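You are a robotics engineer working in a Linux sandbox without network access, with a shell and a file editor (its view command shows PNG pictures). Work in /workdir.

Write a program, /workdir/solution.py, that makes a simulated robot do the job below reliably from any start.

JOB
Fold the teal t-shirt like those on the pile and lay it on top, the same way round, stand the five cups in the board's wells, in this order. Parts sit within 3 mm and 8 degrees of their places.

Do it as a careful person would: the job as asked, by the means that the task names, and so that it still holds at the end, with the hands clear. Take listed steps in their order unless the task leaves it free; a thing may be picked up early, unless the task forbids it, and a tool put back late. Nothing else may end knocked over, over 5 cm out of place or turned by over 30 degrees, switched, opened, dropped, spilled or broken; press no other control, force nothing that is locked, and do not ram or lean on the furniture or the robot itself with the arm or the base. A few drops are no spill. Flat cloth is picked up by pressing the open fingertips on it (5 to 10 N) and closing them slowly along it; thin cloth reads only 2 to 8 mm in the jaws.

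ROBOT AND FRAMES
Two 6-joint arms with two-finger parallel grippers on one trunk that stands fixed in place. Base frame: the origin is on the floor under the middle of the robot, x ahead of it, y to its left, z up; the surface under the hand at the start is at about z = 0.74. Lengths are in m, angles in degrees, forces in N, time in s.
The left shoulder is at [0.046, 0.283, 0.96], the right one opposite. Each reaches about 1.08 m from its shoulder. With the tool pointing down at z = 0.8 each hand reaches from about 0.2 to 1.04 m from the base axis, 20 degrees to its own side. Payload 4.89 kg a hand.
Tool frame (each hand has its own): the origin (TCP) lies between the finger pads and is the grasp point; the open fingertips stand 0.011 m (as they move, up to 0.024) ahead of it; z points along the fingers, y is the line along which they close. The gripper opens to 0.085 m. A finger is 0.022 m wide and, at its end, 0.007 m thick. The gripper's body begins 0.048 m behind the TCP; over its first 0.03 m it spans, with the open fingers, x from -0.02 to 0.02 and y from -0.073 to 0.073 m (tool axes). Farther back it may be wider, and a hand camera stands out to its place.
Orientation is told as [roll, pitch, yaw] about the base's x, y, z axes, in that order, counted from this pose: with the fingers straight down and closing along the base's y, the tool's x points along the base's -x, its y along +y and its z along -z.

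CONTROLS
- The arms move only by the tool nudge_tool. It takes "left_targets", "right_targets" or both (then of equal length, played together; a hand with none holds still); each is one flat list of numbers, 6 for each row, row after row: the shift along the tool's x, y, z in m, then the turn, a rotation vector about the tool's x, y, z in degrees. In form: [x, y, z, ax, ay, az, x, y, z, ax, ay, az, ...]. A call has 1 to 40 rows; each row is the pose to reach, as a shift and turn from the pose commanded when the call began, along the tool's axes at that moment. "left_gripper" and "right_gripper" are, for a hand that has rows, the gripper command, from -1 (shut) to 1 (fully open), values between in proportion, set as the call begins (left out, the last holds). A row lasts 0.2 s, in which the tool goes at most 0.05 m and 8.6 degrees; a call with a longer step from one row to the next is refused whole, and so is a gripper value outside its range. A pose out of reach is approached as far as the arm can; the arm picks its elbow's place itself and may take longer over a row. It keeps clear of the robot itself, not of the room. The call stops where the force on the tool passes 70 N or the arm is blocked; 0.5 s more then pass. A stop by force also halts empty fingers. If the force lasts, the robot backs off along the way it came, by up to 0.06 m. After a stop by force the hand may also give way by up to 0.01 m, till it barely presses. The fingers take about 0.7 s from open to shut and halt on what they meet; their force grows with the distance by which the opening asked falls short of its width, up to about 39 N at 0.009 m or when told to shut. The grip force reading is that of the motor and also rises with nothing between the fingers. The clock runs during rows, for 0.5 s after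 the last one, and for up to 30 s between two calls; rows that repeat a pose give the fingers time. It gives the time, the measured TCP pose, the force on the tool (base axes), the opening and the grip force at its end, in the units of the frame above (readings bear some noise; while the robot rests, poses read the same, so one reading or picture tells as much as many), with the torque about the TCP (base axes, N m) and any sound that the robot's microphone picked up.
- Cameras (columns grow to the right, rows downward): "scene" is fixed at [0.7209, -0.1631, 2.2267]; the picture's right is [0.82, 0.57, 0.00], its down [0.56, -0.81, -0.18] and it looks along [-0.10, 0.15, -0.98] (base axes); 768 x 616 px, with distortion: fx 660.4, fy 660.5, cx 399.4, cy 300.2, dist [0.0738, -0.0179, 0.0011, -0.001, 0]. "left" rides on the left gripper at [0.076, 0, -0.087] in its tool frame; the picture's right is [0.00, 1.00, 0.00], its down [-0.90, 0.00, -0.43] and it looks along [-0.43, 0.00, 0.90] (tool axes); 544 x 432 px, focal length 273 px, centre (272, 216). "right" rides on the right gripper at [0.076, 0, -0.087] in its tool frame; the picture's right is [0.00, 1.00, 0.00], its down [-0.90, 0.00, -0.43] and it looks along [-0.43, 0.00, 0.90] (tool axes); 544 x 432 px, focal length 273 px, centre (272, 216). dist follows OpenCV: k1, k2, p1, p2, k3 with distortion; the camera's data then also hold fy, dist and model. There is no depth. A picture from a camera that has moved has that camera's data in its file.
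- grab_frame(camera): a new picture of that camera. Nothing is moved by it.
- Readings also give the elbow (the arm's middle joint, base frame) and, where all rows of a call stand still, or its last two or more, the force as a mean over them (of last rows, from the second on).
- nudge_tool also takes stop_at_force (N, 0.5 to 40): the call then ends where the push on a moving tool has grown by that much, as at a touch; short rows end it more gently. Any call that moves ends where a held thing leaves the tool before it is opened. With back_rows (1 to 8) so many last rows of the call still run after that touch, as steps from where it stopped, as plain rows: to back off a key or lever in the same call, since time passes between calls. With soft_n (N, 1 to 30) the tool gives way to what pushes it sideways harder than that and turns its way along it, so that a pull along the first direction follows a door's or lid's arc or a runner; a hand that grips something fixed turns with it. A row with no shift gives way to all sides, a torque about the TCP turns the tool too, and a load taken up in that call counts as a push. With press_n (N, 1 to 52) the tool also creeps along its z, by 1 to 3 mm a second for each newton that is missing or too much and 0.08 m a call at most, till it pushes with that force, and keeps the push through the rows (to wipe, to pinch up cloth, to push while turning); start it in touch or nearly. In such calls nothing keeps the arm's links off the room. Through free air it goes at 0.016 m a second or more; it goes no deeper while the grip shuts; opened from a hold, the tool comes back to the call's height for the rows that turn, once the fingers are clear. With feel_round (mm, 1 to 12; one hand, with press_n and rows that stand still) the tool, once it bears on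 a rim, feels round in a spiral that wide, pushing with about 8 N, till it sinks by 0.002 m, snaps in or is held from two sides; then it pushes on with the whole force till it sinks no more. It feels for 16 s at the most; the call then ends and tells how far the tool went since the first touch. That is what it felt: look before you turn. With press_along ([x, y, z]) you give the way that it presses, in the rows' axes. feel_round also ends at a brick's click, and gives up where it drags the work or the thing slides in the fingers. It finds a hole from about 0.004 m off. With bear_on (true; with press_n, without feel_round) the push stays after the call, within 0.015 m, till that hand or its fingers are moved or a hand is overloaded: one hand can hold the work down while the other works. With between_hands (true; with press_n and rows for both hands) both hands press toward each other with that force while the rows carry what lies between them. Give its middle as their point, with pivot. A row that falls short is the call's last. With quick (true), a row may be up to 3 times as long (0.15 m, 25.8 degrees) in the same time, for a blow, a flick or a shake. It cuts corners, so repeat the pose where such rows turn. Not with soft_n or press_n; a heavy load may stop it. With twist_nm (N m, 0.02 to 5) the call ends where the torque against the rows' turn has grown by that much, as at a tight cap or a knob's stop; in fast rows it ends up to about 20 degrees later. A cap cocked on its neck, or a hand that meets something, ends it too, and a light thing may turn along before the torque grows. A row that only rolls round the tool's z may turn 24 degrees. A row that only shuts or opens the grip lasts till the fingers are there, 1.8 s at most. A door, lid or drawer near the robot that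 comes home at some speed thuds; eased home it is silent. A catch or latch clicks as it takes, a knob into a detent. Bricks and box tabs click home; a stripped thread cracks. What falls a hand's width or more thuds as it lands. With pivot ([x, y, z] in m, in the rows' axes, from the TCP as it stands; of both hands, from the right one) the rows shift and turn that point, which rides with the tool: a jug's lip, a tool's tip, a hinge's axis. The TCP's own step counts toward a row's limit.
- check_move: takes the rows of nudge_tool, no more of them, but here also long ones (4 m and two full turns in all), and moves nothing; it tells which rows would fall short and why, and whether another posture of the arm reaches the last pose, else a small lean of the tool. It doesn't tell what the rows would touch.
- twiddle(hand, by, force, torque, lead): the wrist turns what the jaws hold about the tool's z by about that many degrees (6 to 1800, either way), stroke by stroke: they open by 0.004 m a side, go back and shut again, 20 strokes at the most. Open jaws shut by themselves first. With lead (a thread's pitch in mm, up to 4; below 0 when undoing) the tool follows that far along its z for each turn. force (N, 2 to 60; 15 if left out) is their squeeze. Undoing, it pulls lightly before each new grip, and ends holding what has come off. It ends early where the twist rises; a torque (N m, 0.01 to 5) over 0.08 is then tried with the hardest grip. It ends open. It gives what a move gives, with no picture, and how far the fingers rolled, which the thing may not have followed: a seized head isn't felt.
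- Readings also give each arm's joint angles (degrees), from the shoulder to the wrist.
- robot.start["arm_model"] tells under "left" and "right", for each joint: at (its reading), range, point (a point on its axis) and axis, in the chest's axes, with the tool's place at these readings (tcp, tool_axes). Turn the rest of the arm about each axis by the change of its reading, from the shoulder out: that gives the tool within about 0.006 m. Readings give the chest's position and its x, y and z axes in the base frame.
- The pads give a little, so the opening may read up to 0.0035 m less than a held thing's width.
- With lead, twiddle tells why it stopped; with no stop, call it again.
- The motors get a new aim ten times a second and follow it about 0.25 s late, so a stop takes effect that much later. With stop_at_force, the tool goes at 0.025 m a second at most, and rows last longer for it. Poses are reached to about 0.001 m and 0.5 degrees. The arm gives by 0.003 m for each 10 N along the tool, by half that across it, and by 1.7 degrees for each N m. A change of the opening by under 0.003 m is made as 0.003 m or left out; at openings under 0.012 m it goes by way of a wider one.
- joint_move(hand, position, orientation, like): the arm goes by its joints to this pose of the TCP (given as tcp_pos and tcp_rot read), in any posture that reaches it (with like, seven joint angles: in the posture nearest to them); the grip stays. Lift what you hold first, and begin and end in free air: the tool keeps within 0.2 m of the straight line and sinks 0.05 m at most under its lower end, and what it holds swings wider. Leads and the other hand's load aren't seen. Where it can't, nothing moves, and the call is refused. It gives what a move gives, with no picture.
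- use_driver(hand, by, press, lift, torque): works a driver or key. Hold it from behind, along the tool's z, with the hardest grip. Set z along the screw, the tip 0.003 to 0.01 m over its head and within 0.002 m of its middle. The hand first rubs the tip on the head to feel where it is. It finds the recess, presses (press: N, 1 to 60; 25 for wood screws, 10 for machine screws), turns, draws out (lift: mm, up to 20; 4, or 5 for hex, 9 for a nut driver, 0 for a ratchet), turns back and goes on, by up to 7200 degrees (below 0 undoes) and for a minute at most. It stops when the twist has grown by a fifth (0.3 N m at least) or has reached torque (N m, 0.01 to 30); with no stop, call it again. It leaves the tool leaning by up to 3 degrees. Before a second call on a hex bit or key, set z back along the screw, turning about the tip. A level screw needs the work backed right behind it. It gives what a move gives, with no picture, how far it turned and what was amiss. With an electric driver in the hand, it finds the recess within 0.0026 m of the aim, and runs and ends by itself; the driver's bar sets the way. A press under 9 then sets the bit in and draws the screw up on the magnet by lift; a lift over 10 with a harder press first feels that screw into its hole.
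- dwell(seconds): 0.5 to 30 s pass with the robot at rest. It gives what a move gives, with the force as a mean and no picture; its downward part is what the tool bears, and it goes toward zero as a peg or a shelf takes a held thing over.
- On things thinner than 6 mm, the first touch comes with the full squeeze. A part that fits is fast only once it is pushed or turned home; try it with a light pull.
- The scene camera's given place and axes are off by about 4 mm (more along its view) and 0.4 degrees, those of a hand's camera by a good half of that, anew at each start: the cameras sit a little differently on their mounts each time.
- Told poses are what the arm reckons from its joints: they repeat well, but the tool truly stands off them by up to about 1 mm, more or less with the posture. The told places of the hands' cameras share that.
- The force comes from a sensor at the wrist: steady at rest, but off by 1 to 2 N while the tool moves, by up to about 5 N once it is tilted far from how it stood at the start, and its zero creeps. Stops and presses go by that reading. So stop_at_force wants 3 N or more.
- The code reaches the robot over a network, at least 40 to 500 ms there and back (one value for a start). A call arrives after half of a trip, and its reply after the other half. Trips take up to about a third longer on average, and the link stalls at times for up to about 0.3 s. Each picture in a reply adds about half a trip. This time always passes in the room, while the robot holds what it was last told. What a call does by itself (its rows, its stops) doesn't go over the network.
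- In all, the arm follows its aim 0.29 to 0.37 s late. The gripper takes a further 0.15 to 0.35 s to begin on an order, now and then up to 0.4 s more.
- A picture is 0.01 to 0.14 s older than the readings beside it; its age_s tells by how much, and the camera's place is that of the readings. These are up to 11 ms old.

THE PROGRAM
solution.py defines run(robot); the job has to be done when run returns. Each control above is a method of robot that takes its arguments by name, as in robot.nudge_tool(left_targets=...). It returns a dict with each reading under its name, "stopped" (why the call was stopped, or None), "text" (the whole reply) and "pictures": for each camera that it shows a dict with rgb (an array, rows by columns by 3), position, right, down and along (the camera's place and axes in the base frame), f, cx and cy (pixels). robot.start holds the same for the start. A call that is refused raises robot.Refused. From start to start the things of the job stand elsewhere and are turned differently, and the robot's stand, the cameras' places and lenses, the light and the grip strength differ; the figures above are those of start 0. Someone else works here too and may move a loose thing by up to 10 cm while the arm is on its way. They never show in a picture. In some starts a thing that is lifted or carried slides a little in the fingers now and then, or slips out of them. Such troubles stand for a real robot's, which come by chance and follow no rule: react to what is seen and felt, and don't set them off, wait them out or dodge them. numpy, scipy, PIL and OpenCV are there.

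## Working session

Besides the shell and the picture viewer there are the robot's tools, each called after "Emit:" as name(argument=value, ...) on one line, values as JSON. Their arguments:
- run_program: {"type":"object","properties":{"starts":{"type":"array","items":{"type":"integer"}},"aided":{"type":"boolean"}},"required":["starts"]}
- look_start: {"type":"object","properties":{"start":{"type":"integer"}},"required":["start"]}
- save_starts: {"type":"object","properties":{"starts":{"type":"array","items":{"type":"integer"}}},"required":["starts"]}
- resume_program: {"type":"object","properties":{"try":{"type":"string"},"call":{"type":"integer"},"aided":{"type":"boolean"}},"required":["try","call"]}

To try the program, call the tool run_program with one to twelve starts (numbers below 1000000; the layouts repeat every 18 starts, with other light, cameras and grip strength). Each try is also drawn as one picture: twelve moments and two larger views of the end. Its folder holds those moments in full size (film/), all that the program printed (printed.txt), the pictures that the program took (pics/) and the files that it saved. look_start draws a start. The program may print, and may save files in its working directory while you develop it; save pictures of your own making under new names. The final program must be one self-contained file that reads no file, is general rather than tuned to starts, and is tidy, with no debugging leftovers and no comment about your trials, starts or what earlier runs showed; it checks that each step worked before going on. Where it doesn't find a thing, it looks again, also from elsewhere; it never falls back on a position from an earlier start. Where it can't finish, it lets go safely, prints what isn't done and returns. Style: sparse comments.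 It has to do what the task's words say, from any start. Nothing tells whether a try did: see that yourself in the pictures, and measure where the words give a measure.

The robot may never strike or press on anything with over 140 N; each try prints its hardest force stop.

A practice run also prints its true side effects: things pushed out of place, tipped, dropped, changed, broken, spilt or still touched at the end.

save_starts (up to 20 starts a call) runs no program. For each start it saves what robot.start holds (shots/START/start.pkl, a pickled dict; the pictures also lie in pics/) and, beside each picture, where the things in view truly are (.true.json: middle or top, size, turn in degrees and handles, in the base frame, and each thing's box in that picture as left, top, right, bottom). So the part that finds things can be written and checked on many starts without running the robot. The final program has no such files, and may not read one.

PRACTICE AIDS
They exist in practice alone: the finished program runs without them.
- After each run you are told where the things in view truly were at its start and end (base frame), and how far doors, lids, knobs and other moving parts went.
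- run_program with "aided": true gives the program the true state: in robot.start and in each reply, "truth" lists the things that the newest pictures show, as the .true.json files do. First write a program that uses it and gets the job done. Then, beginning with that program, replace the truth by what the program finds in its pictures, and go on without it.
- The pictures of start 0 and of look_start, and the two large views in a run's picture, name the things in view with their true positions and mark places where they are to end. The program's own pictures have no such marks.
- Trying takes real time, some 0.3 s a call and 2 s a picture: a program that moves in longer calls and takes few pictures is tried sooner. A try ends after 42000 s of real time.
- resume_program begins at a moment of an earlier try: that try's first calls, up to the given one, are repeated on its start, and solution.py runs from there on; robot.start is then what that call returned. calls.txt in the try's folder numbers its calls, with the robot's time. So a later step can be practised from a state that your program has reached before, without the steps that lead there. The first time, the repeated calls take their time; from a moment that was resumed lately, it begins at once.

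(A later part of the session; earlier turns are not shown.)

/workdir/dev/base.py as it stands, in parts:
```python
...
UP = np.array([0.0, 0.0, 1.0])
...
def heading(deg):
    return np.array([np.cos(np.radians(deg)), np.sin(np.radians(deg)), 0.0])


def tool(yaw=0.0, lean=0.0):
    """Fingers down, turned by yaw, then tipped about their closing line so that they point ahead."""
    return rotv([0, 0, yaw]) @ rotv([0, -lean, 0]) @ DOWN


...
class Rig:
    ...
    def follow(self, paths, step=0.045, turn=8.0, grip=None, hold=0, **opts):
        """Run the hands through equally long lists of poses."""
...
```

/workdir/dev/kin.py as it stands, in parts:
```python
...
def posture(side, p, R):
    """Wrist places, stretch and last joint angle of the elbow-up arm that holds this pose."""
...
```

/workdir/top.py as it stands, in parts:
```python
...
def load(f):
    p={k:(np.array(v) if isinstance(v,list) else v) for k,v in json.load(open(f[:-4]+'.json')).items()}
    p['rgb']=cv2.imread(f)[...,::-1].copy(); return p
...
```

```bash
cd /workdir; cat dev/kin.py dev/cam.py dev/x.py dev/x2.py dev/e3.py dev/e4.py dev/e8.py; cat mk.sh top.py mont.py
```

```text
BASE = {"left": np.array([0.06, 0.42, 0.96]), "right": np.array([0.06, -0.42, 0.96])}
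UPPER, FORE, OFFSET, WRIST, HAND = 0.425, 0.392, 0.134, 0.1, 0.242


def posture(side, p, R):
    """Wrist places, stretch and last joint angle of the elbow-up arm that holds this pose."""
    m = 1 if side == "left" else -1
    centre = p - HAND * R[:, 2]
    rel = centre - BASE[side]
    az = np.arctan2(rel[1], rel[0]) + m * np.arcsin(min(1, OFFSET / np.hypot(*rel[:2])))
    out = np.array([np.cos(az), np.sin(az), 0])
    n = np.cross(UP, out)
    axis = unit(np.cross(R[:, 2], n))
    wrist2 = centre - WRIST * axis
    wrist1 = wrist2 + m * (OFFSET - 0.007) * n
    r, h = (wrist1 - BASE[side]) @ out, wrist1[2] - BASE[side][2]
    span = np.hypot(r, h)
    rise = np.arctan2(h, r) + np.arccos(np.clip((span ** 2 + UPPER ** 2 - FORE ** 2) / (2 * span * UPPER), -1, 1))
    elbow = BASE[side] + UPPER * (np.cos(rise) * out + np.sin(rise) * UP)
    roll = np.degrees(np.arctan2(axis @ R[:, 1], -axis @ R[:, 0]))
    return dict(span=span, roll=m * roll, centre=centre, wrist1=wrist1, wrist2=wrist2, elbow=elbow, n=m * n)


def project(pic, pts):
    d = np.asarray(pts, float) - pic["position"]
    z = np.maximum(d @ pic["along"], 1e-3)
    x, y = d @ pic["right"] / z, d @ pic["down"] / z
    if pic.get("dist") is not None:
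        k1, k2, p1, p2, k3 = pic["dist"]
        r2 = np.minimum(x * x + y * y, 2.0)
        k = 1 + r2 * (k1 + r2 * (k2 + r2 * k3))
        x, y = x * k + 2 * p1 * x * y + p2 * (r2 + 2 * x * x), y * k + p1 * (r2 + 2 * y * y) + 2 * p2 * x * y
    return np.stack([pic["f"] * x + pic["cx"] - 0.5, pic.get("fy", pic["f"]) * y + pic["cy"] - 0.5], -1)
import time
T0=time.time()
def st(g,tag,*ss):
    r=g.last
    for s in ss: print(f"{tag} {s[0]}: t={r['time_s']} p={r[s+'_tcp_pos']} rot={r[s+'_tcp_rot']} F={r[s+'_ft_force']} w={r[s+'_gripper_width']} gf={r[s+'_grasp_force']} stop={(r['stopped'] or '')[:150]} wall={time.time()-T0:.0f}",flush=True)
def shirt_truth(r):
    return [t for t in r['truth'] if t['name']=='teal t-shirt'][0]
def at_tip(tip,R):
    low=0.011*abs(R[2,0])
    return (np.array(tip,float)-0.024*R[:,2]+low*UP,R)
def check(g,paths):
    args={}
    for side,poses in paths.items():
        p0,R0=g.aim[side]
        args[side+"_targets"]=[float(x) for p,R in poses for x in (*(R0.T@(p-p0)),*vec_of(R0.T@R))]
    return g.robot.check_move(**args)['text']
PARK={'left':(np.array([0.45,0.45,1.0]),tool()),'right':(np.array([0.45,-0.45,1.0]),tool())}
def log(*a): print(*a,file=LOG,flush=True)
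def pinch(g,spots,w=0.028):
    g.follow({s:[at_tip(t+[0,0,0.05],R),at_tip(t+[0,0,0.008],R)] for s,(t,R) in spots.items()},grip={s:w for s in spots})
    al=[float(x) for x in unit(sum(-R[2] for t,R in spots.values()))]
    g.follow({s:[at_tip(t+[0,0,0.000],R)] for s,(t,R) in spots.items()},press_n=7,press_along=al); st(g,'press',*spots)
    g.follow({s:[g.aim[s]] for s in spots},press_n=7,press_along=al,grip={s:0.0 for s in spots}); st(g,'shut',*spots)
def arc(a,b,h,R0,R1,n=10,zend=0.012):
    out=[]
    for k in range(1,n+1):
        t=k/n; c=(1-np.cos(np.pi*t))/2
        out.append(at_tip(a+(b-a)*c+UP*(h*np.sin(np.pi*t)+zend*t),blend((a,R0),(a,R1),t)[1]))
    return out
def away(g):
    g.follow({s:[(g.aim[s][0]+[0,0,0.05],g.aim[s][1]),PARK[s]] for s in SIDES},step=0.14,turn=24,quick=True)
    r=g.robot.grab_frame(camera='scene'); t=shirt_truth(r); print({k:t[k] for k in ('own_corners','neck','top_z')}); return t
def pitched(az,pitch):
    return rotv([0,0,az])@rotv([0,-pitch,0])@tool(90)
def tipy(tip,R): return (np.array(tip,float)-0.024*R[:,2],R)
def final_looks(g):
    away(g)
    g.follow({'right':[(np.array([0.76,-0.29,0.97]),tool(0,0))]},step=0.1,turn=20,quick=True,grip={'right':0.085})
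    g.look('right')
def log(*a): print(*a,file=LOG,flush=True)
def pinch(g,spots,w=0.028):
    g.follow({s:[at_tip(t+[0,0,0.05],R),at_tip(t+[0,0,0.008],R)] for s,(t,R) in spots.items()},grip={s:w for s in spots})
    al=[float(x) for x in unit(sum(-R[2] for t,R in spots.values()))]
    g.follow({s:[at_tip(t+[0,0,0.000],R)] for s,(t,R) in spots.items()},press_n=7,press_along=al); st(g,'press',*spots)
    g.follow({s:[g.aim[s]] for s in spots},press_n=7,press_along=al,grip={s:0.0 for s in spots}); st(g,'shut',*spots)
def arc(a,b,h,R0,R1,n=10,zend=0.012):
    out=[]
    for k in range(1,n+1):
        t=k/n; c=(1-np.cos(np.pi*t))/2
        out.append(at_tip(a+(b-a)*c+UP*(h*np.sin(np.pi*t)+zend*t),blend((a,R0),(a,R1),t)[1]))
    return out
def away(g):
    g.follow({s:[(g.aim[s][0]+[0,0,0.05],g.aim[s][1]),PARK[s]] for s in SIDES},step=0.14,turn=24,quick=True)
    r=g.robot.grab_frame(camera='scene'); t=shirt_truth(r); print({k:t[k] for k in ('own_corners','neck','top_z')}); return t
def side(g,m,N,tip,hemc,var):
    own,oth=('left','right') if m>0 else ('right','left')
    w=0.028; line=N[1]+m*(0.094+w/2-0.002)
    a={own:np.array([hemc[0]-0.03,hemc[1]-m*(0.003+w/2),0.742]),oth:np.array([tip[0]+0.004,tip[1]-m*(0.010+w/2),0.742])}
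    R0={own:tool(0,25),oth:tool(m*var['yaw0'],32)}
    R1={own:rotv([m*var['roll']*0.5,0,0])@tool(0,25),oth:rotv([m*var['roll'],0,0])@tool(m*var['yaw1'],25)}
    pinch(g,{s:(a[s],R0[s]) for s in a},w)
    paths={}
    for s in a:
        d=abs(a[s][1]-line); b=a[s]-[0,m*(2*d-0.008),0]
        paths[s]=arc(a[s],b,0.7*d,R0[s],R1[s])
    g.follow(paths); st(g,'end',*a)
    for s in a: g.look(s)
    g.follow({s:[g.aim[s]] for s in a},grip={s:0.02 for s in a},hold=1)
    if var['wipe']:
        g.follow({s:[(g.aim[s][0]+[0,-m*0.035,0.002],g.aim[s][1])] for s in a},step=0.012)
    return away(g)
def run(robot):
    g=Rig(robot)
    t=shirt_truth(robot.start)
    var=dict(yaw0=30,yaw1=-10,roll=30,wipe=True) if t['neck'][1]>0.02 else dict(yaw0=10,yaw1=0,roll=0,wipe=False)
    c=t['own_corners']
    t=side(g,1,t['neck'],c[3],c[0],var)
    c=t['own_corners']
    t=side(g,-1,t['neck'],c[2],c[1],var)
def run(robot):
    g=Rig(robot)
    az=-5.8; e=heading(az); n=heading(az+90)
    C=np.array([0.510,0.094,0.744])
    a={'left':C+0.066*n,'right':C-0.066*n}
    R={'left':tool(az-90,20),'right':tool(az+90,20)}
    g.follow({s:[at_tip(a[s]+[0,0,0.10],R[s])] for s in a},step=0.1,turn=20,quick=True)
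    pinch(g,{s:(a[s],R[s]) for s in a},0.04)
    for s in a: g.look(s)
    paths={s:arc(a[s],a[s]+0.35*e,0.13,R[s],R[s],n=14,zend=0.025) for s in a}
    g.follow({s:p[:7] for s,p in paths.items()}); st(g,'mid',*a)
    for s in a: g.look(s)
    g.follow({s:p[7:10] for s,p in paths.items()})
    for s in a: g.look(s)
    g.follow({s:p[10:] for s,p in paths.items()}); st(g,'end',*a)
    for s in a: g.look(s)
    g.follow({s:[g.aim[s]] for s in a},grip={s:0.025 for s in a},hold=1)
    g.follow({s:[(g.aim[s][0]+0.04*e,g.aim[s][1])] for s in a},step=0.012)
    away(g)
    g.follow({'right':[(np.array([0.6,0.05,0.92]),tool(0,0))]},step=0.1,turn=20,quick=True,grip={'right':0.085})
    g.look('right')
    g.follow({'right':[(np.array([0.76,-0.13,0.86]),tool(90,25))]},step=0.1,turn=20,quick=True)
    g.look('right')
def corner(az,m,pitch,lean):
    return rotv([0,0,az])@rotv([0,-pitch,0])@tool(-m*90,lean)
M={'left':1,'right':-1}
def run(robot):
    g=Rig(robot)
    az=-4; e=heading(az); n=heading(az+90); w=0.038
    F=np.array([0.708,0.076,0.742])
    R={s:corner(az,M[s],16,30) for s in SIDES}
    a={s:F+e*(w/2-0.005)+UP*0.006+M[s]*0.068*n for s in SIDES}
    g.follow({s:[at_tip(a[s]+UP*0.08,R[s])] for s in a},step=0.1,turn=20,quick=True,grip={s:w for s in a})
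    g.follow({s:[at_tip(a[s]+UP*0.016,R[s])] for s in a})
    al=[float(x) for x in unit(sum(-R[s][2] for s in a))]
    g.follow({s:[at_tip(a[s]+UP*0.003,R[s])] for s in a},press_n=7,press_along=al); st(g,'press',*a)
    g.follow({s:[g.aim[s]] for s in a},press_n=7,press_along=al,grip={s:0 for s in a}); st(g,'shut',*a)
    for s in a: g.look(s)
    def both(pts):
        return {s:[tipy(c+M[s]*0.072*heading(z+90),corner(z,M[s],p,30)) for c,z,p in pts] for s in SIDES}
    A=F+e*0.014
    g.follow(both([(A+e*0.01+UP*0.05,az,16),(A+e*0.05+UP*0.13,az,16),(A+e*0.11+UP*0.21,az,25),(A+e*0.13+UP*0.28,az,35)])); st(g,'up',*a)
    for s in a: g.look(s)
    pz=-8; pe=heading(pz); N=np.array([0.709,-0.287,0.783])
    pts=[(N+pe*x+UP*z,pz,p) for x,z,p in [(0.12,0.245,50),(0.195,0.235,60),(0.195,0.20,60),(0.17,0.16,60),(0.12,0.11,55),(0.06,0.055,50),(0.03,0.03,45),(0.012,0.016,45)]]
    P=both(pts)
    for s in a: print(s,[round(posture(s,*q)['span'],3) for q in P[s]],[round(posture(s,*q)['wrist1'][2],3) for q in P[s]])
    print(check(g,P)[:400])
    g.follow({s:P[s][:3] for s in a}); st(g,'touch',*a)
    for s in a: g.look(s)
    g.follow({s:P[s][3:] for s in a},step=0.03); st(g,'down',*a)
    for s in a: g.look(s)
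    g.follow({s:[g.aim[s]] for s in a},grip={s:0.022 for s in a},hold=1)
    g.follow({s:[(g.aim[s][0]-0.035*pe+0.015*UP,g.aim[s][1])] for s in a},step=0.015)
    final_looks(g)
#!/bin/bash
cd /workdir/dev; cat "$@" > ../solution.py; python3 -m py_compile ../solution.py && echo built
# usage: top.py out cols x0 x1 y0 y1 px_per_m files...   (top views; x up, y left; 5 cm ticks)
import sys,json,glob,numpy as np,cv2
exec(open('/workdir/dev/cam.py').read())
def load(f):
    p={k:(np.array(v) if isinstance(v,list) else v) for k,v in json.load(open(f[:-4]+'.json')).items()}
    p['rgb']=cv2.imread(f)[...,::-1].copy(); return p
def topview(p,x0,x1,y0,y1,s,z=0.745):
    xs=x1-(np.arange(int((x1-x0)*s))+.5)/s; ys=y1-(np.arange(int((y1-y0)*s))+.5)/s
    X,Y=np.meshgrid(xs,ys,indexing='ij'); uv=project(p,np.stack([X,Y,X*0+z],-1)).astype(np.float32)
    im=cv2.remap(p['rgb'][...,::-1].copy(),uv[...,0],uv[...,1],cv2.INTER_CUBIC)
    im=(255*(im/255.)**0.75).astype(np.uint8)
    for x in np.arange(np.ceil(x0*20)/20,x1,.05):
        for y in np.arange(np.ceil(y0*20)/20,y1,.05): cv2.circle(im,(int((y1-y)*s),int((x1-x)*s)),1,(0,0,255),-1)
        if round(x*20)%2==0: cv2.putText(im,f'{x:.1f}',(0,int((x1-x)*s)+4),0,.35,(0,0,255),1)
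    for y in np.arange(np.ceil(y0*10)/10,y1,.1): cv2.putText(im,f'{y:.1f}',(int((y1-y)*s)-10,im.shape[0]-3),0,.35,(0,0,255),1)
    return im
if __name__=='__main__':
    out,cols=sys.argv[1],int(sys.argv[2]); a=list(map(float,sys.argv[3:8])); ims=[]
    for g in sys.argv[8:]:
        for f in sorted(glob.glob(g)):
            im=topview(load(f),*a); q=f.split('/'); cv2.putText(im,q[1].split('_')[-1]+' '+q[-1][:-4],(30,14),0,.5,(255,0,0),1); ims.append(im)
    while len(ims)%cols: ims.append(np.zeros_like(ims[0]))
    cv2.imwrite(out,np.vstack([np.hstack(ims[i:i+cols]) for i in range(0,len(ims),cols)]),[1,90])
import sys,cv2,numpy as np,glob
# usage: mont.py out cols height files...
out,cols,h=sys.argv[1],int(sys.argv[2]),int(sys.argv[3])
fs=[]
for a in sys.argv[4:]: fs+=sorted(glob.glob(a))
ims=[]
for f in fs:
    im=cv2.imread(f); im=cv2.resize(im,(int(h*1.255),h),interpolation=cv2.INTER_AREA) if abs(im.shape[1]/im.shape[0]-1.255)<.05 else cv2.resize(im,(int(h*im.shape[1]/im.shape[0]),h),interpolation=cv2.INTER_AREA)
    p=f.split('/'); cv2.putText(im,(p[1].split('_')[-1]+' ' if len(p)>2 else '')+p[-1][:-4],(4,14),0,0.5,(0,255,255),1); ims.append(im)
W=max(i.shape[1] for i in ims)
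ims=[np.pad(i,((0,0),(0,W-i.shape[1]),(0,0))) for i in ims]
while len(ims)%cols: ims.append(np.zeros_like(ims[0]))
cv2.imwrite(out,np.vstack([np.hstack(ims[i:i+cols]) for i in range(0,len(ims),cols)]),[1,90])
```

```bash
cd /workdir; cat dev/e9.py; ls runs/010_start5 runs/010_start5/pics runs/010_start5/film; cat runs/010_start5/printed.txt | cut -c1-300; cat shots/5/*.true.json | head -c 5000; ls shots/5 shots/5/pics
```

```text
def edge(az,m,pitch,lean):
    return rotv([0,0,az])@rotv([-m*pitch,0,0])@tool(0,lean)
M={'left':1,'right':-1}
def run(robot):
    g=Rig(robot)
    az=-4; e=heading(az); n=heading(az+90); w=0.046
    C=np.array([0.812,0.065,0.742]); half=0.109
    R={s:edge(az,M[s],16,25) for s in SIDES}
    a={s:C+M[s]*(half-w/2)*n+UP*0.007 for s in SIDES}
    g.follow({s:[at_tip(a[s]+UP*0.08,R[s])] for s in a},step=0.1,turn=20,quick=True,grip={s:w for s in a}); st(g,'over',*a)
    g.follow({s:[at_tip(a[s]+UP*0.016,R[s])] for s in a})
    al=[float(x) for x in unit(sum(-R[s][2] for s in a))]
    g.follow({s:[at_tip(a[s]+UP*0.002,R[s])] for s in a},press_n=7,press_along=al); st(g,'press',*a)
    for s in a: g.look(s)
    g.follow({s:[g.aim[s]] for s in a},press_n=7,press_along=al,grip={s:0 for s in a}); st(g,'shut',*a)
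    for s in a: g.look(s)
    def both(pts):
        return {s:[at_tip(c+M[s]*h*heading(z+90),edge(z,M[s],p,25)) for c,z,h,p in pts] for s in SIDES}
    g.follow(both([(C+UP*0.03,az,0.08,18),(C+UP*0.08,az,0.074,22),(C+UP*0.16,az,0.074,22)]),step=0.03); st(g,'up',*a)
    for s in a: g.look(s)
    pz=-8; pe=heading(pz); N=np.array([0.820,-0.303,0.783])
    g.follow(both([(N+UP*0.12,pz,0.074,22),(N+UP*0.07,pz,0.074,22)])); st(g,'touch',*a)
    for s in a: g.look(s)
    g.follow(both([(N+UP*0.03,pz,0.078,25),(N+UP*0.012,pz,0.086,30)]),step=0.02); st(g,'down',*a)
    g.follow({s:[g.aim[s]] for s in a},grip={s:0.03 for s in a},hold=1)
    g.follow({s:[(g.aim[s][0]+M[s]*0.03*heading(pz+90)+0.025*UP,g.aim[s][1])] for s in a},step=0.015)
    final_looks(g)
runs/010_start5:
calls.txt
film
film.png
pics
printed.txt
solution.py

runs/010_start5/film:
00_58s.png
01_58s.png
02_58s.png
03_63s.png
04_70s.png
05_70s.png
06_77s.png
07_77s.png
08_83s.png
09_83s.png
10_83s.png
11_86s.png

runs/010_start5/pics:
051_scene.json
051_scene.png
057_left.json
057_left.png
058_right.json
058_right.png
061_left.json
061_left.png
062_right.json
062_right.png
065_left.json
065_left.png
066_right.json
066_right.png
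069_left.json
069_left.png
070_right.json
070_right.png
075_scene.json
075_scene.png
077_right.json
077_right.png
press l: t=64.2 p=[0.7227, 0.1552, 0.7729] rot=[18.2, -28.4, -103.0] F=[-0.7, -0.5, -0.5] w=0.0376 gf=0.1 stop= wall=31
press r: t=64.2 p=[0.7114, -0.005, 0.7738] rot=[-18.3, -28.9, 95.1] F=[1.4, -1.2, 0.8] w=0.0384 gf=0.0 stop= wall=31
shut l: t=66.8 p=[0.7236, 0.1549, 0.7713] rot=[18.5, -28.6, -103.3] F=[-1.9, -0.8, 6.1] w=0.0064 gf=33.5 stop= wall=71
shut r: t=66.8 p=[0.712, -0.0042, 0.7723] rot=[-18.7, -29.0, 95.3] F=[0.3, -0.7, 6.8] w=0.0064 gf=33.4 stop= wall=71
up l: t=69.8 p=[0.8468, 0.15, 1.036] rot=[38.6, -24.2, -112.1] F=[-1.1, -2.2, -2.5] w=0.0061 gf=33.5 stop= wall=119
up r: t=69.8 p=[0.8363, -0.0169, 1.035] rot=[-38.2, -24.1, 103.8] F=[1.3, 0.8, 0.1] w=0.0061 gf=33.7 stop= wall=119
left [np.float64(0.739), np.float64(0.79), np.float64(0.787), np.float64(0.763), np.float64(0.723), np.float64(0.678), np.float64(0.658), np.float64(0.645)] [np.float64(1.094), np.float64(1.044), np.float64(1.009), np.float64(0.969), np.float64(0.939), np.float64(0.904), np.float64(0.898), np.float6
right [np.float64(0.502), np.float64(0.557), np.float64(0.552), np.float64(0.524), np.float64(0.475), np.float64(0.42), np.float64(0.397), np.float64(0.379)] [np.float64(1.106), np.float64(1.05), np.float64(1.015), np.float64(0.975), np.float64(0.949), np.float64(0.917), np.float64(0.915), np.float6
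every row is in reach
touch l: t=73.8 p=[0.8966, -0.2291, 0.9899] rot=[63.3, -14.5, -124.4] F=[0.2, -2.4, -1.6] w=0.0056 gf=33.7 stop= wall=220
touch r: t=73.8 p=[0.8731, -0.3951, 0.9917] rot=[-62.9, -14.3, 108.1] F=[1.1, 0.8, 0.3] w=0.0056 gf=34.6 stop= wall=220
down l: t=77.3 p=[0.7194, -0.204, 0.8103] rot=[49.1, -20.6, -120.3] F=[0.6, -2.2, -1.1] w=0.0056 gf=33.6 stop= wall=331
down r: t=77.3 p=[0.694, -0.3701, 0.8128] rot=[-48.8, -20.6, 103.8] F=[2.4, 0.7, 1.7] w=0.0056 gf=33.7 stop= wall=331
{'own_corners': [[0.888, -0.277, 0.805], [0.879, -0.403, 0.797], [0.862, -0.327, 0.786], [0.851, -0.335, 0.795]], 'neck': [0.909, -0.323, 0.787], 'top_z': 0.813}
shots/5:
pics
start.pkl

shots/5/pics:
000_left.json
000_left.png
000_left.true.json
000_right.json
000_right.png
000_right.true.json
000_scene.json
000_scene.png
000_scene.true.jsoncat: 'shots/5/*.true.json': No such file or directory
```

View /workdir/start0/pics/000_scene.png

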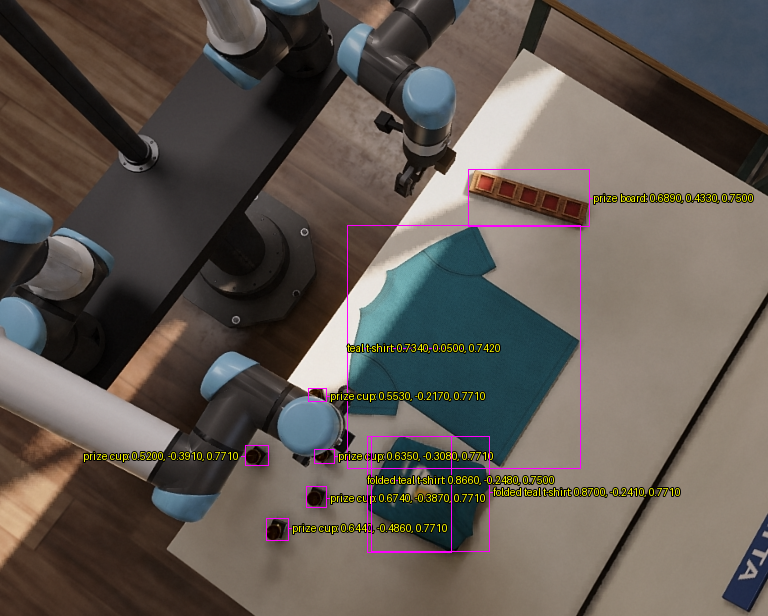

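```bash
cd /workdir; python3 mont.py v/a.jpg 3 400 runs/010_start5/pics/061_left.png runs/010_start5/pics/062_right.png runs/010_start5/pics/065_left.png runs/010_start5/pics/069_left.png runs/010_start5/pics/077_right.png runs/010_start5/film/04_70s.png; python3 top.py v/b.jpg 2 0.64 1.0 -0.48 0.24 1000 runs/010_start5/pics/051_scene.png runs/010_start5/pics/075_scene.png; cat shots/5/pics/000_scene.true.json | head -c 3500
```

```text
{"time_s": 0.0, "things": [{"name": "teal t-shirt", "centre": [0.684, 0.05, 0.742], "corners": [[0.915, -0.117, 0.742], [0.916, 0.216, 0.742], [0.569, 0.302, 0.743], [0.569, -0.203, 0.743]], "top_z": 0.748, "own_corners": [[0.916, 0.216, 0.742], [0.915, -0.117, 0.742], [0.569, -0.203, 0.743], [0.569, 0.302, 0.743]], "lies_open": 1.0, "neck": [0.481, 0.05, 0.742], "box": [312, 168, 507, 372]}, {"name": "prize board", "centre": [0.749, 0.432, 0.75], "size": [0.054, 0.275, 0.02], "yaw": -172.0, "tilt": 0, "foot_top_z": [0.74, 0.76], "box": [328, 69, 399, 169]}, {"name": "prize cup", "centre": [0.672, -0.459, 0.771], "size": [0.03, 0.03, 0.062], "yaw": -148.0, "tilt": 0, "foot_top_z": [0.74, 0.802], "box": [468, 439, 486, 458]}, {"name": "prize cup", "centre": [0.494, -0.184, 0.771], "size": [0.03, 0.03, 0.062], "yaw": -74.0, "tilt": 0, "foot_top_z": [0.74, 0.802], "box": [361, 369, 375, 384]}, {"name": "prize cup", "centre": [0.643, -0.239, 0.771], "size": [0.03, 0.03, 0.062], "yaw": 59.0, "tilt": 0, "foot_top_z": [0.74, 0.802], "box": [424, 365, 437, 379]}, {"name": "prize cup", "centre": [0.578, -0.373, 0.771], "size": [0.03, 0.03, 0.062], "yaw": -13.0, "tilt": 0, "foot_top_z": [0.74, 0.802], "box": [421, 424, 436, 440]}, {"name": "prize cup", "centre": [0.55, -0.438, 0.771], "size": [0.03, 0.03, 0.062], "yaw": 40.0, "tilt": 0, "foot_top_z":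 [0.74, 0.802], "box": [421, 452, 437, 471]}]}
```

View /workdir/v/a.jpg

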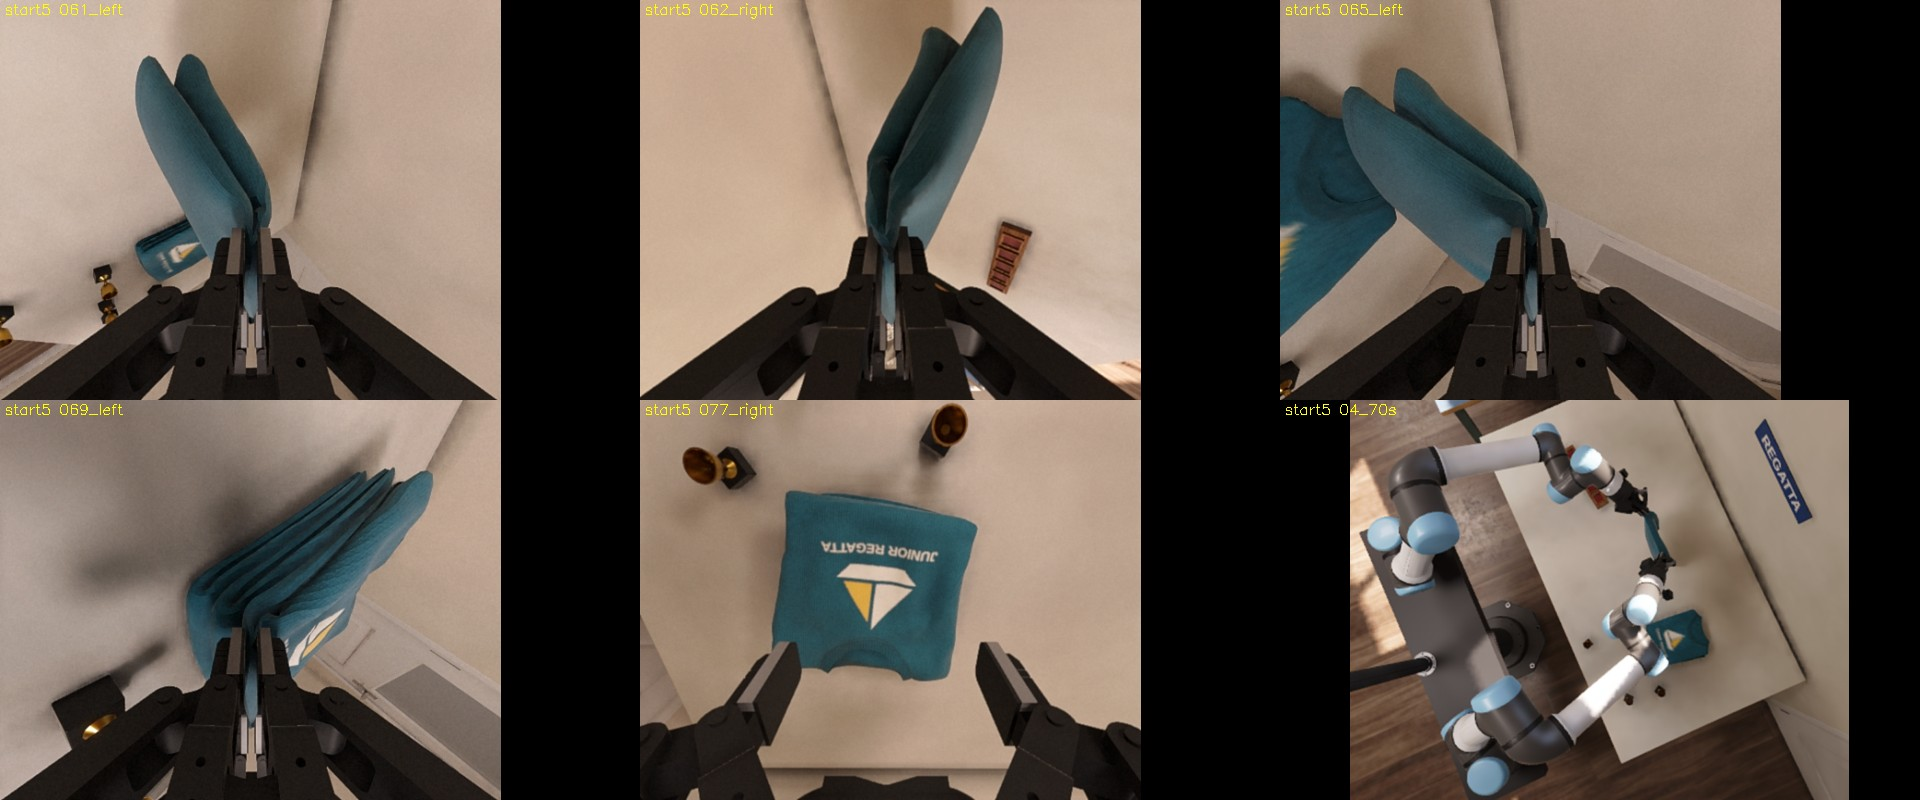

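View /workdir/v/b.jpg

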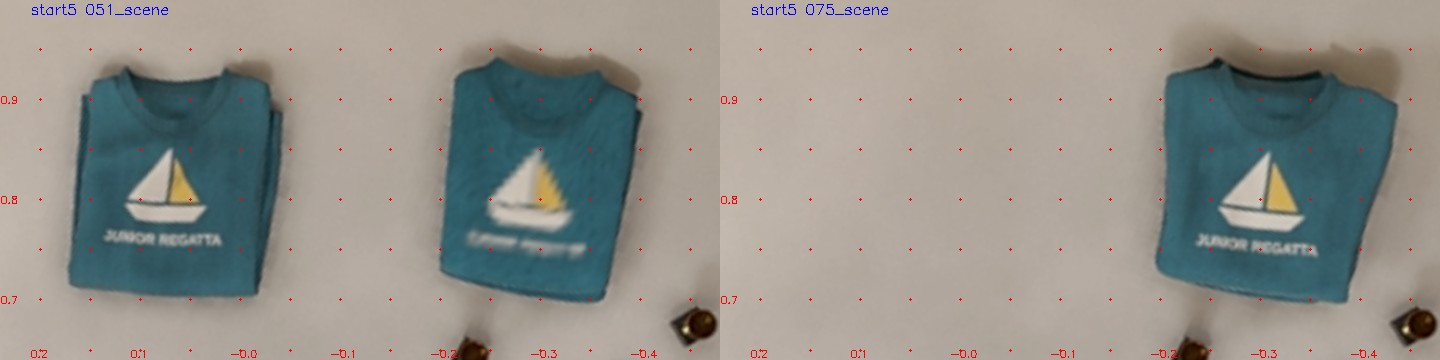

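```bash
cd /workdir
cat > dev/s1.py <<'E'
import json
LENS=np.array([0.076,0,-0.087])
def view_pose(side,target,dist,yaw=0):
    for tilt in range(0,60,3):
        ray=heading(yaw)*np.sin(np.radians(tilt))-UP*np.cos(np.radians(tilt))
        R=tool(yaw,tilt-11)
        p=np.array(target)-dist*ray-R@LENS
        if posture(side,p,R)['span']<0.78: return p,R
def run(robot):
    g=Rig(robot)
    seen={}
    def looks(*cams):
        for c in cams:
            r=robot.grab_frame(camera=c)
    fast=dict(step=0.12,turn=22,quick=True)
    looks()
    g.follow({'left':[view_pose('left',[0.72,0.42,0.74],0.45,0)],'right':[view_pose('right',[0.66,-0.36,0.74],0.5,0)]},**fast)
    looks('left','right')
    g.follow({'left':[view_pose('left',[0.76,0.08,0.74],0.55,-25)],'right':[view_pose('right',[0.88,-0.30,0.78],0.35,0)]},**fast)
    looks('left','right')
    g.follow({'left':[(np.array([0.35,0.5,1.05]),tool())],'right':[view_pose('right',[0.76,0.04,0.74],0.55,25)]},**fast)
    looks('right')
    g.follow({'right':[(np.array([0.35,-0.5,1.05]),tool())]},**fast)
    looks('scene')
E
./mk.sh base.py kin.py cam.py x.py s1.py
```

```text
built
```

Emit:
run_program(starts=[7,9,14], aided=true)

```text
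start 7: the program ran to its end; ended at 11 s after 10 calls; force stops 0; side effects: none; picture: runs/012_start7/film.png
truly, at the start (base frame, m): teal t-shirt middle [0.834, 0.1, 0.742], its own corners (two of the hem, then the upper outer ends) [[1.066, 0.266, 0.742], [1.065, -0.067, 0.742], [0.719, -0.153, 0.743], [0.719, 0.352, 0.743]], the middle of its top edge [0.631, 0.1, 0.742], 100% lying open; prize board middle [0.853, 0.529, 0.75], turned 69.0 degrees; prize cup middle [0.701, -0.217, 0.771], turned -168.0 degrees; prize cup middle [0.623, -0.328, 0.771], turned -61.0 degrees; prize cup middle [0.726, -0.307, 0.771], turned -147.0 degrees; prize cup middle [0.68, -0.151, 0.771], turned 133.0 degrees; prize cup middle [0.646, -0.216, 0.771], turned -173.0 degrees
truly, at the end (base frame, m): teal t-shirt middle [0.834, 0.1, 0.742], its own corners (two of the hem, then the upper outer ends) [[1.066, 0.266, 0.742], [1.065, -0.067, 0.742], [0.719, -0.153, 0.743], [0.719, 0.352, 0.743]], the middle of its top edge [0.631, 0.1, 0.742], 100% lying open; prize board middle [0.853, 0.529, 0.75], turned 69.0 degrees; prize cup middle [0.701, -0.217, 0.771], turned -168.0 degrees; prize cup middle [0.623, -0.328, 0.771], turned -61.0 degrees; prize cup middle [0.726, -0.307, 0.771], turned -147.0 degrees; prize cup middle [0.68, -0.151, 0.771], turned 133.0 degrees; prize cup middle [0.646, -0.216, 0.771], turned -173.0 degrees

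start 9: the program ran to its end; ended at 9 s after 10 calls; force stops 0; side effects: none; picture: runs/012_start9/film.png
truly, at the start (base frame, m): teal t-shirt middle [0.834, 0.0, 0.742], its own corners (two of the hem, then the upper outer ends) [[1.066, 0.166, 0.742], [1.065, -0.167, 0.742], [0.719, -0.253, 0.743], [0.719, 0.252, 0.743]], the middle of its top edge [0.631, 0.0, 0.742], 100% lying open; prize board middle [0.77, 0.364, 0.75], turned -82.0 degrees; prize cup middle [0.691, -0.348, 0.771], turned -95.0 degrees; prize cup middle [0.765, -0.346, 0.771], turned -140.0 degrees; prize cup middle [0.632, -0.304, 0.771], turned 161.0 degrees; prize cup middle [0.656, -0.508, 0.771], turned -165.0 degrees; prize cup middle [0.712, -0.452, 0.771], turned 139.0 degrees
truly, at the end (base frame, m): teal t-shirt middle [0.834, 0.0, 0.742], its own corners (two of the hem, then the upper outer ends) [[1.066, 0.166, 0.742], [1.065, -0.167, 0.742], [0.719, -0.253, 0.743], [0.719, 0.252, 0.743]], the middle of its top edge [0.631, 0.0, 0.742], 100% lying open; prize board middle [0.77, 0.364, 0.75], turned -82.0 degrees; prize cup middle [0.691, -0.348, 0.771], turned -95.0 degrees; prize cup middle [0.765, -0.346, 0.771], turned -140.0 degrees; prize cup middle [0.632, -0.304, 0.771], turned 161.0 degrees; prize cup middle [0.656, -0.508, 0.771], turned -165.0 degrees; prize cup middle [0.712, -0.452, 0.771], turned 139.0 degrees

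start 14: the program ran to its end; ended at 7 s after 10 calls; force stops 0; side effects: none; picture: runs/012_start14/film.png
truly, at the start (base frame, m): teal t-shirt middle [0.834, -0.05, 0.742], its own corners (two of the hem, then the upper outer ends) [[1.066, 0.116, 0.742], [1.065, -0.217, 0.742], [0.719, -0.303, 0.743], [0.719, 0.202, 0.743]], the middle of its top edge [0.631, -0.05, 0.742], 100% lying open; prize board middle [0.825, 0.417, 0.75], turned -136.0 degrees; prize cup middle [0.609, -0.536, 0.771], turned -117.0 degrees; prize cup middle [0.635, -0.357, 0.771], turned -172.0 degrees; prize cup middle [0.751, -0.486, 0.771], turned -144.0 degrees; prize cup middle [0.669, -0.548, 0.771], turned -170.0 degrees; prize cup middle [0.712, -0.405, 0.771], turned -97.0 degrees
truly, at the end (base frame, m): teal t-shirt middle [0.834, -0.05, 0.742], its own corners (two of the hem, then the upper outer ends) [[1.066, 0.116, 0.742], [1.065, -0.217, 0.742], [0.719, -0.303, 0.743], [0.719, 0.202, 0.743]], the middle of its top edge [0.631, -0.05, 0.742], 100% lying open; prize board middle [0.825, 0.417, 0.75], turned -136.0 degrees; prize cup middle [0.609, -0.536, 0.771], turned -117.0 degrees; prize cup middle [0.635, -0.357, 0.771], turned -172.0 degrees; prize cup middle [0.751, -0.486, 0.771], turned -144.0 degrees; prize cup middle [0.669, -0.548, 0.771], turned -170.0 degrees; prize cup middle [0.712, -0.405, 0.771], turned -97.0 degrees
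```

```bash
cd /workdir; ls runs/012_start7/pics; python3 mont.py v/a.jpg 6 260 'runs/012_start7/pics/*.png' 'runs/012_start9/pics/*.png' 'runs/012_start14/pics/*.png'; python3 - <<'E'
import pickle
s=pickle.load(open('shots/0/start.pkl','rb')); print(s.keys()); 
E
```

```text
000_left.json
000_left.png
000_right.json
000_right.png
000_scene.json
000_scene.png
002_left.json
002_left.png
003_right.json
003_right.png
005_left.json
005_left.png
006_right.json
006_right.png
009_right.json
009_right.png
011_scene.json
011_scene.png
dict_keys(['stopped', 'text', 'time_s', 'left_tcp_pos', 'left_tcp_rot', 'left_ft_force', 'left_ft_torque', 'left_gripper_width', 'left_grasp_force', 'left_joint angles', 'left_elbow', 'right_tcp_pos', 'right_tcp_rot', 'right_ft_force', 'right_ft_torque', 'right_gripper_width', 'right_grasp_force', 'right_joint angles', 'right_elbow', 'chest position', 'chest axes', 'pictures', 'arm_model'])
```

View /workdir/v/a.jpg

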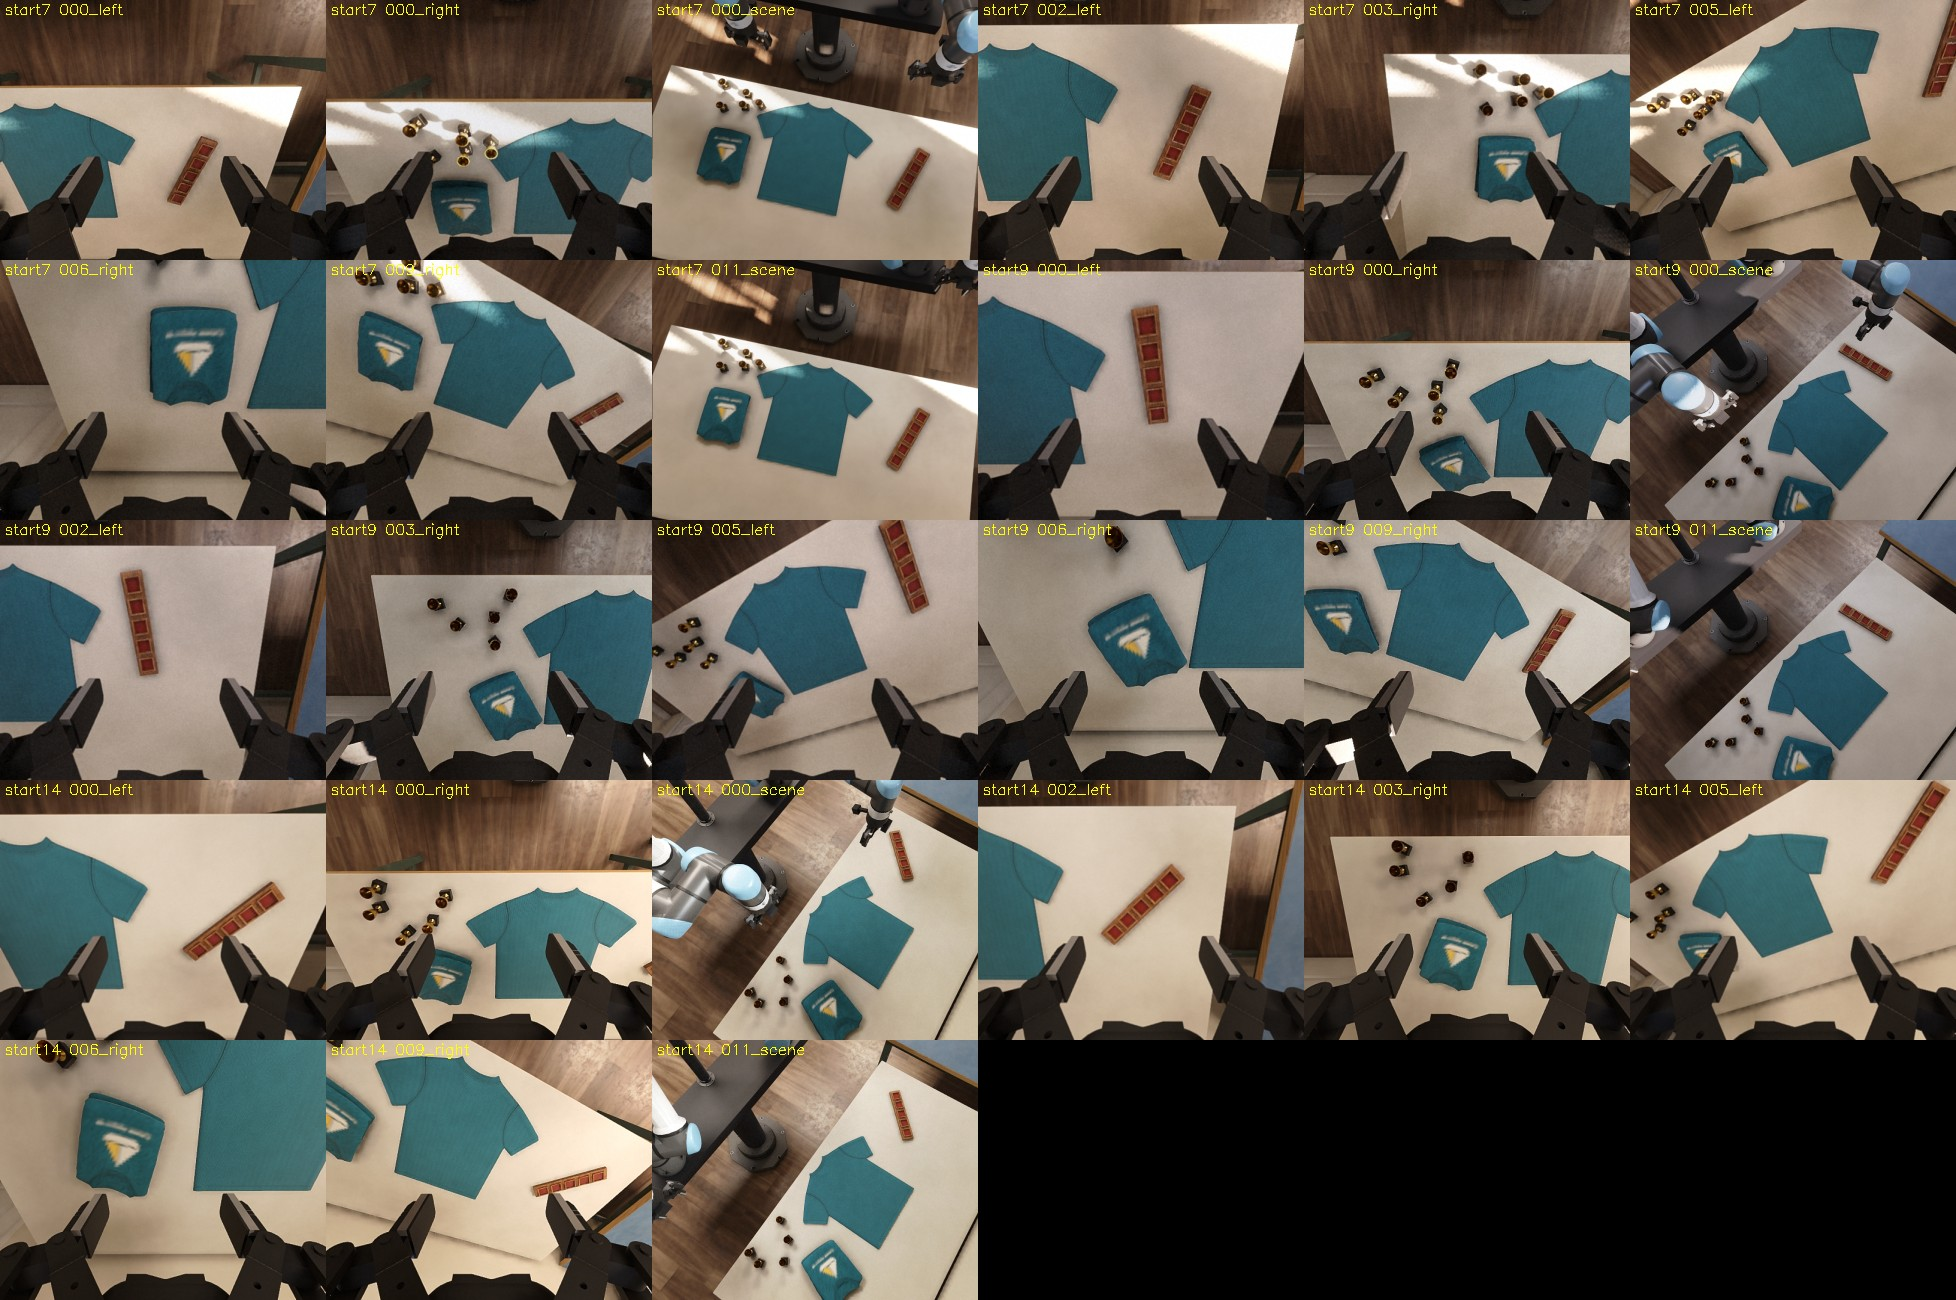

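```bash
cd /workdir; cat > dev/s1.py <<'E'
import json
LENS=np.array([0.076,0,-0.087])
def view_pose(side,target,dist,yaw=0):
    for tilt in range(0,60,3):
        ray=heading(yaw)*np.sin(np.radians(tilt))-UP*np.cos(np.radians(tilt))
        R=tool(yaw,tilt-11)
        p=np.array(target)-dist*ray-R@LENS
        if posture(side,p,R)['span']<0.78: return p,R
def run(robot):
    g=Rig(robot)
    seen={}
    def looks(*cams):
        for c in cams:
            r=robot.grab_frame(camera=c)
            for t in r['truth']: seen[t['name']+str(t['centre'])]=t
    fast=dict(step=0.12,turn=22,quick=True)
    g.follow({'left':[view_pose('left',[0.72,0.42,0.74],0.45,0)],'right':[view_pose('right',[0.66,-0.36,0.74],0.5,0)]},**fast)
    looks('left','right')
    g.follow({'left':[view_pose('left',[0.76,0.08,0.74],0.55,-25)],'right':[view_pose('right',[0.88,-0.30,0.78],0.35,0)]},**fast)
    looks('left','right')
    b=[t for t in seen.values() if t['name']=='prize board'][0]
    cups=[t for t in seen.values() if t['name']=='prize cup']
    by=(b['yaw']+90)%180-90
    c=cups[0]
    g.follow({'left':[view_pose('left',b['centre'],0.21,by)],'right':[view_pose('right',np.mean([c['centre'] for c in cups],0),0.28,0)]},**fast)
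    looks('left','right')
    cy=(c['yaw']+45)%90-45
    g.follow({'right':[(np.array(c['centre'])+[0,0,0.09],tool(cy))]},**fast)
    looks('right')
    json.dump(list(seen.values()),open('truth.json','w'))
E
./mk.sh base.py kin.py cam.py x.py s1.py
```

```text
built
```

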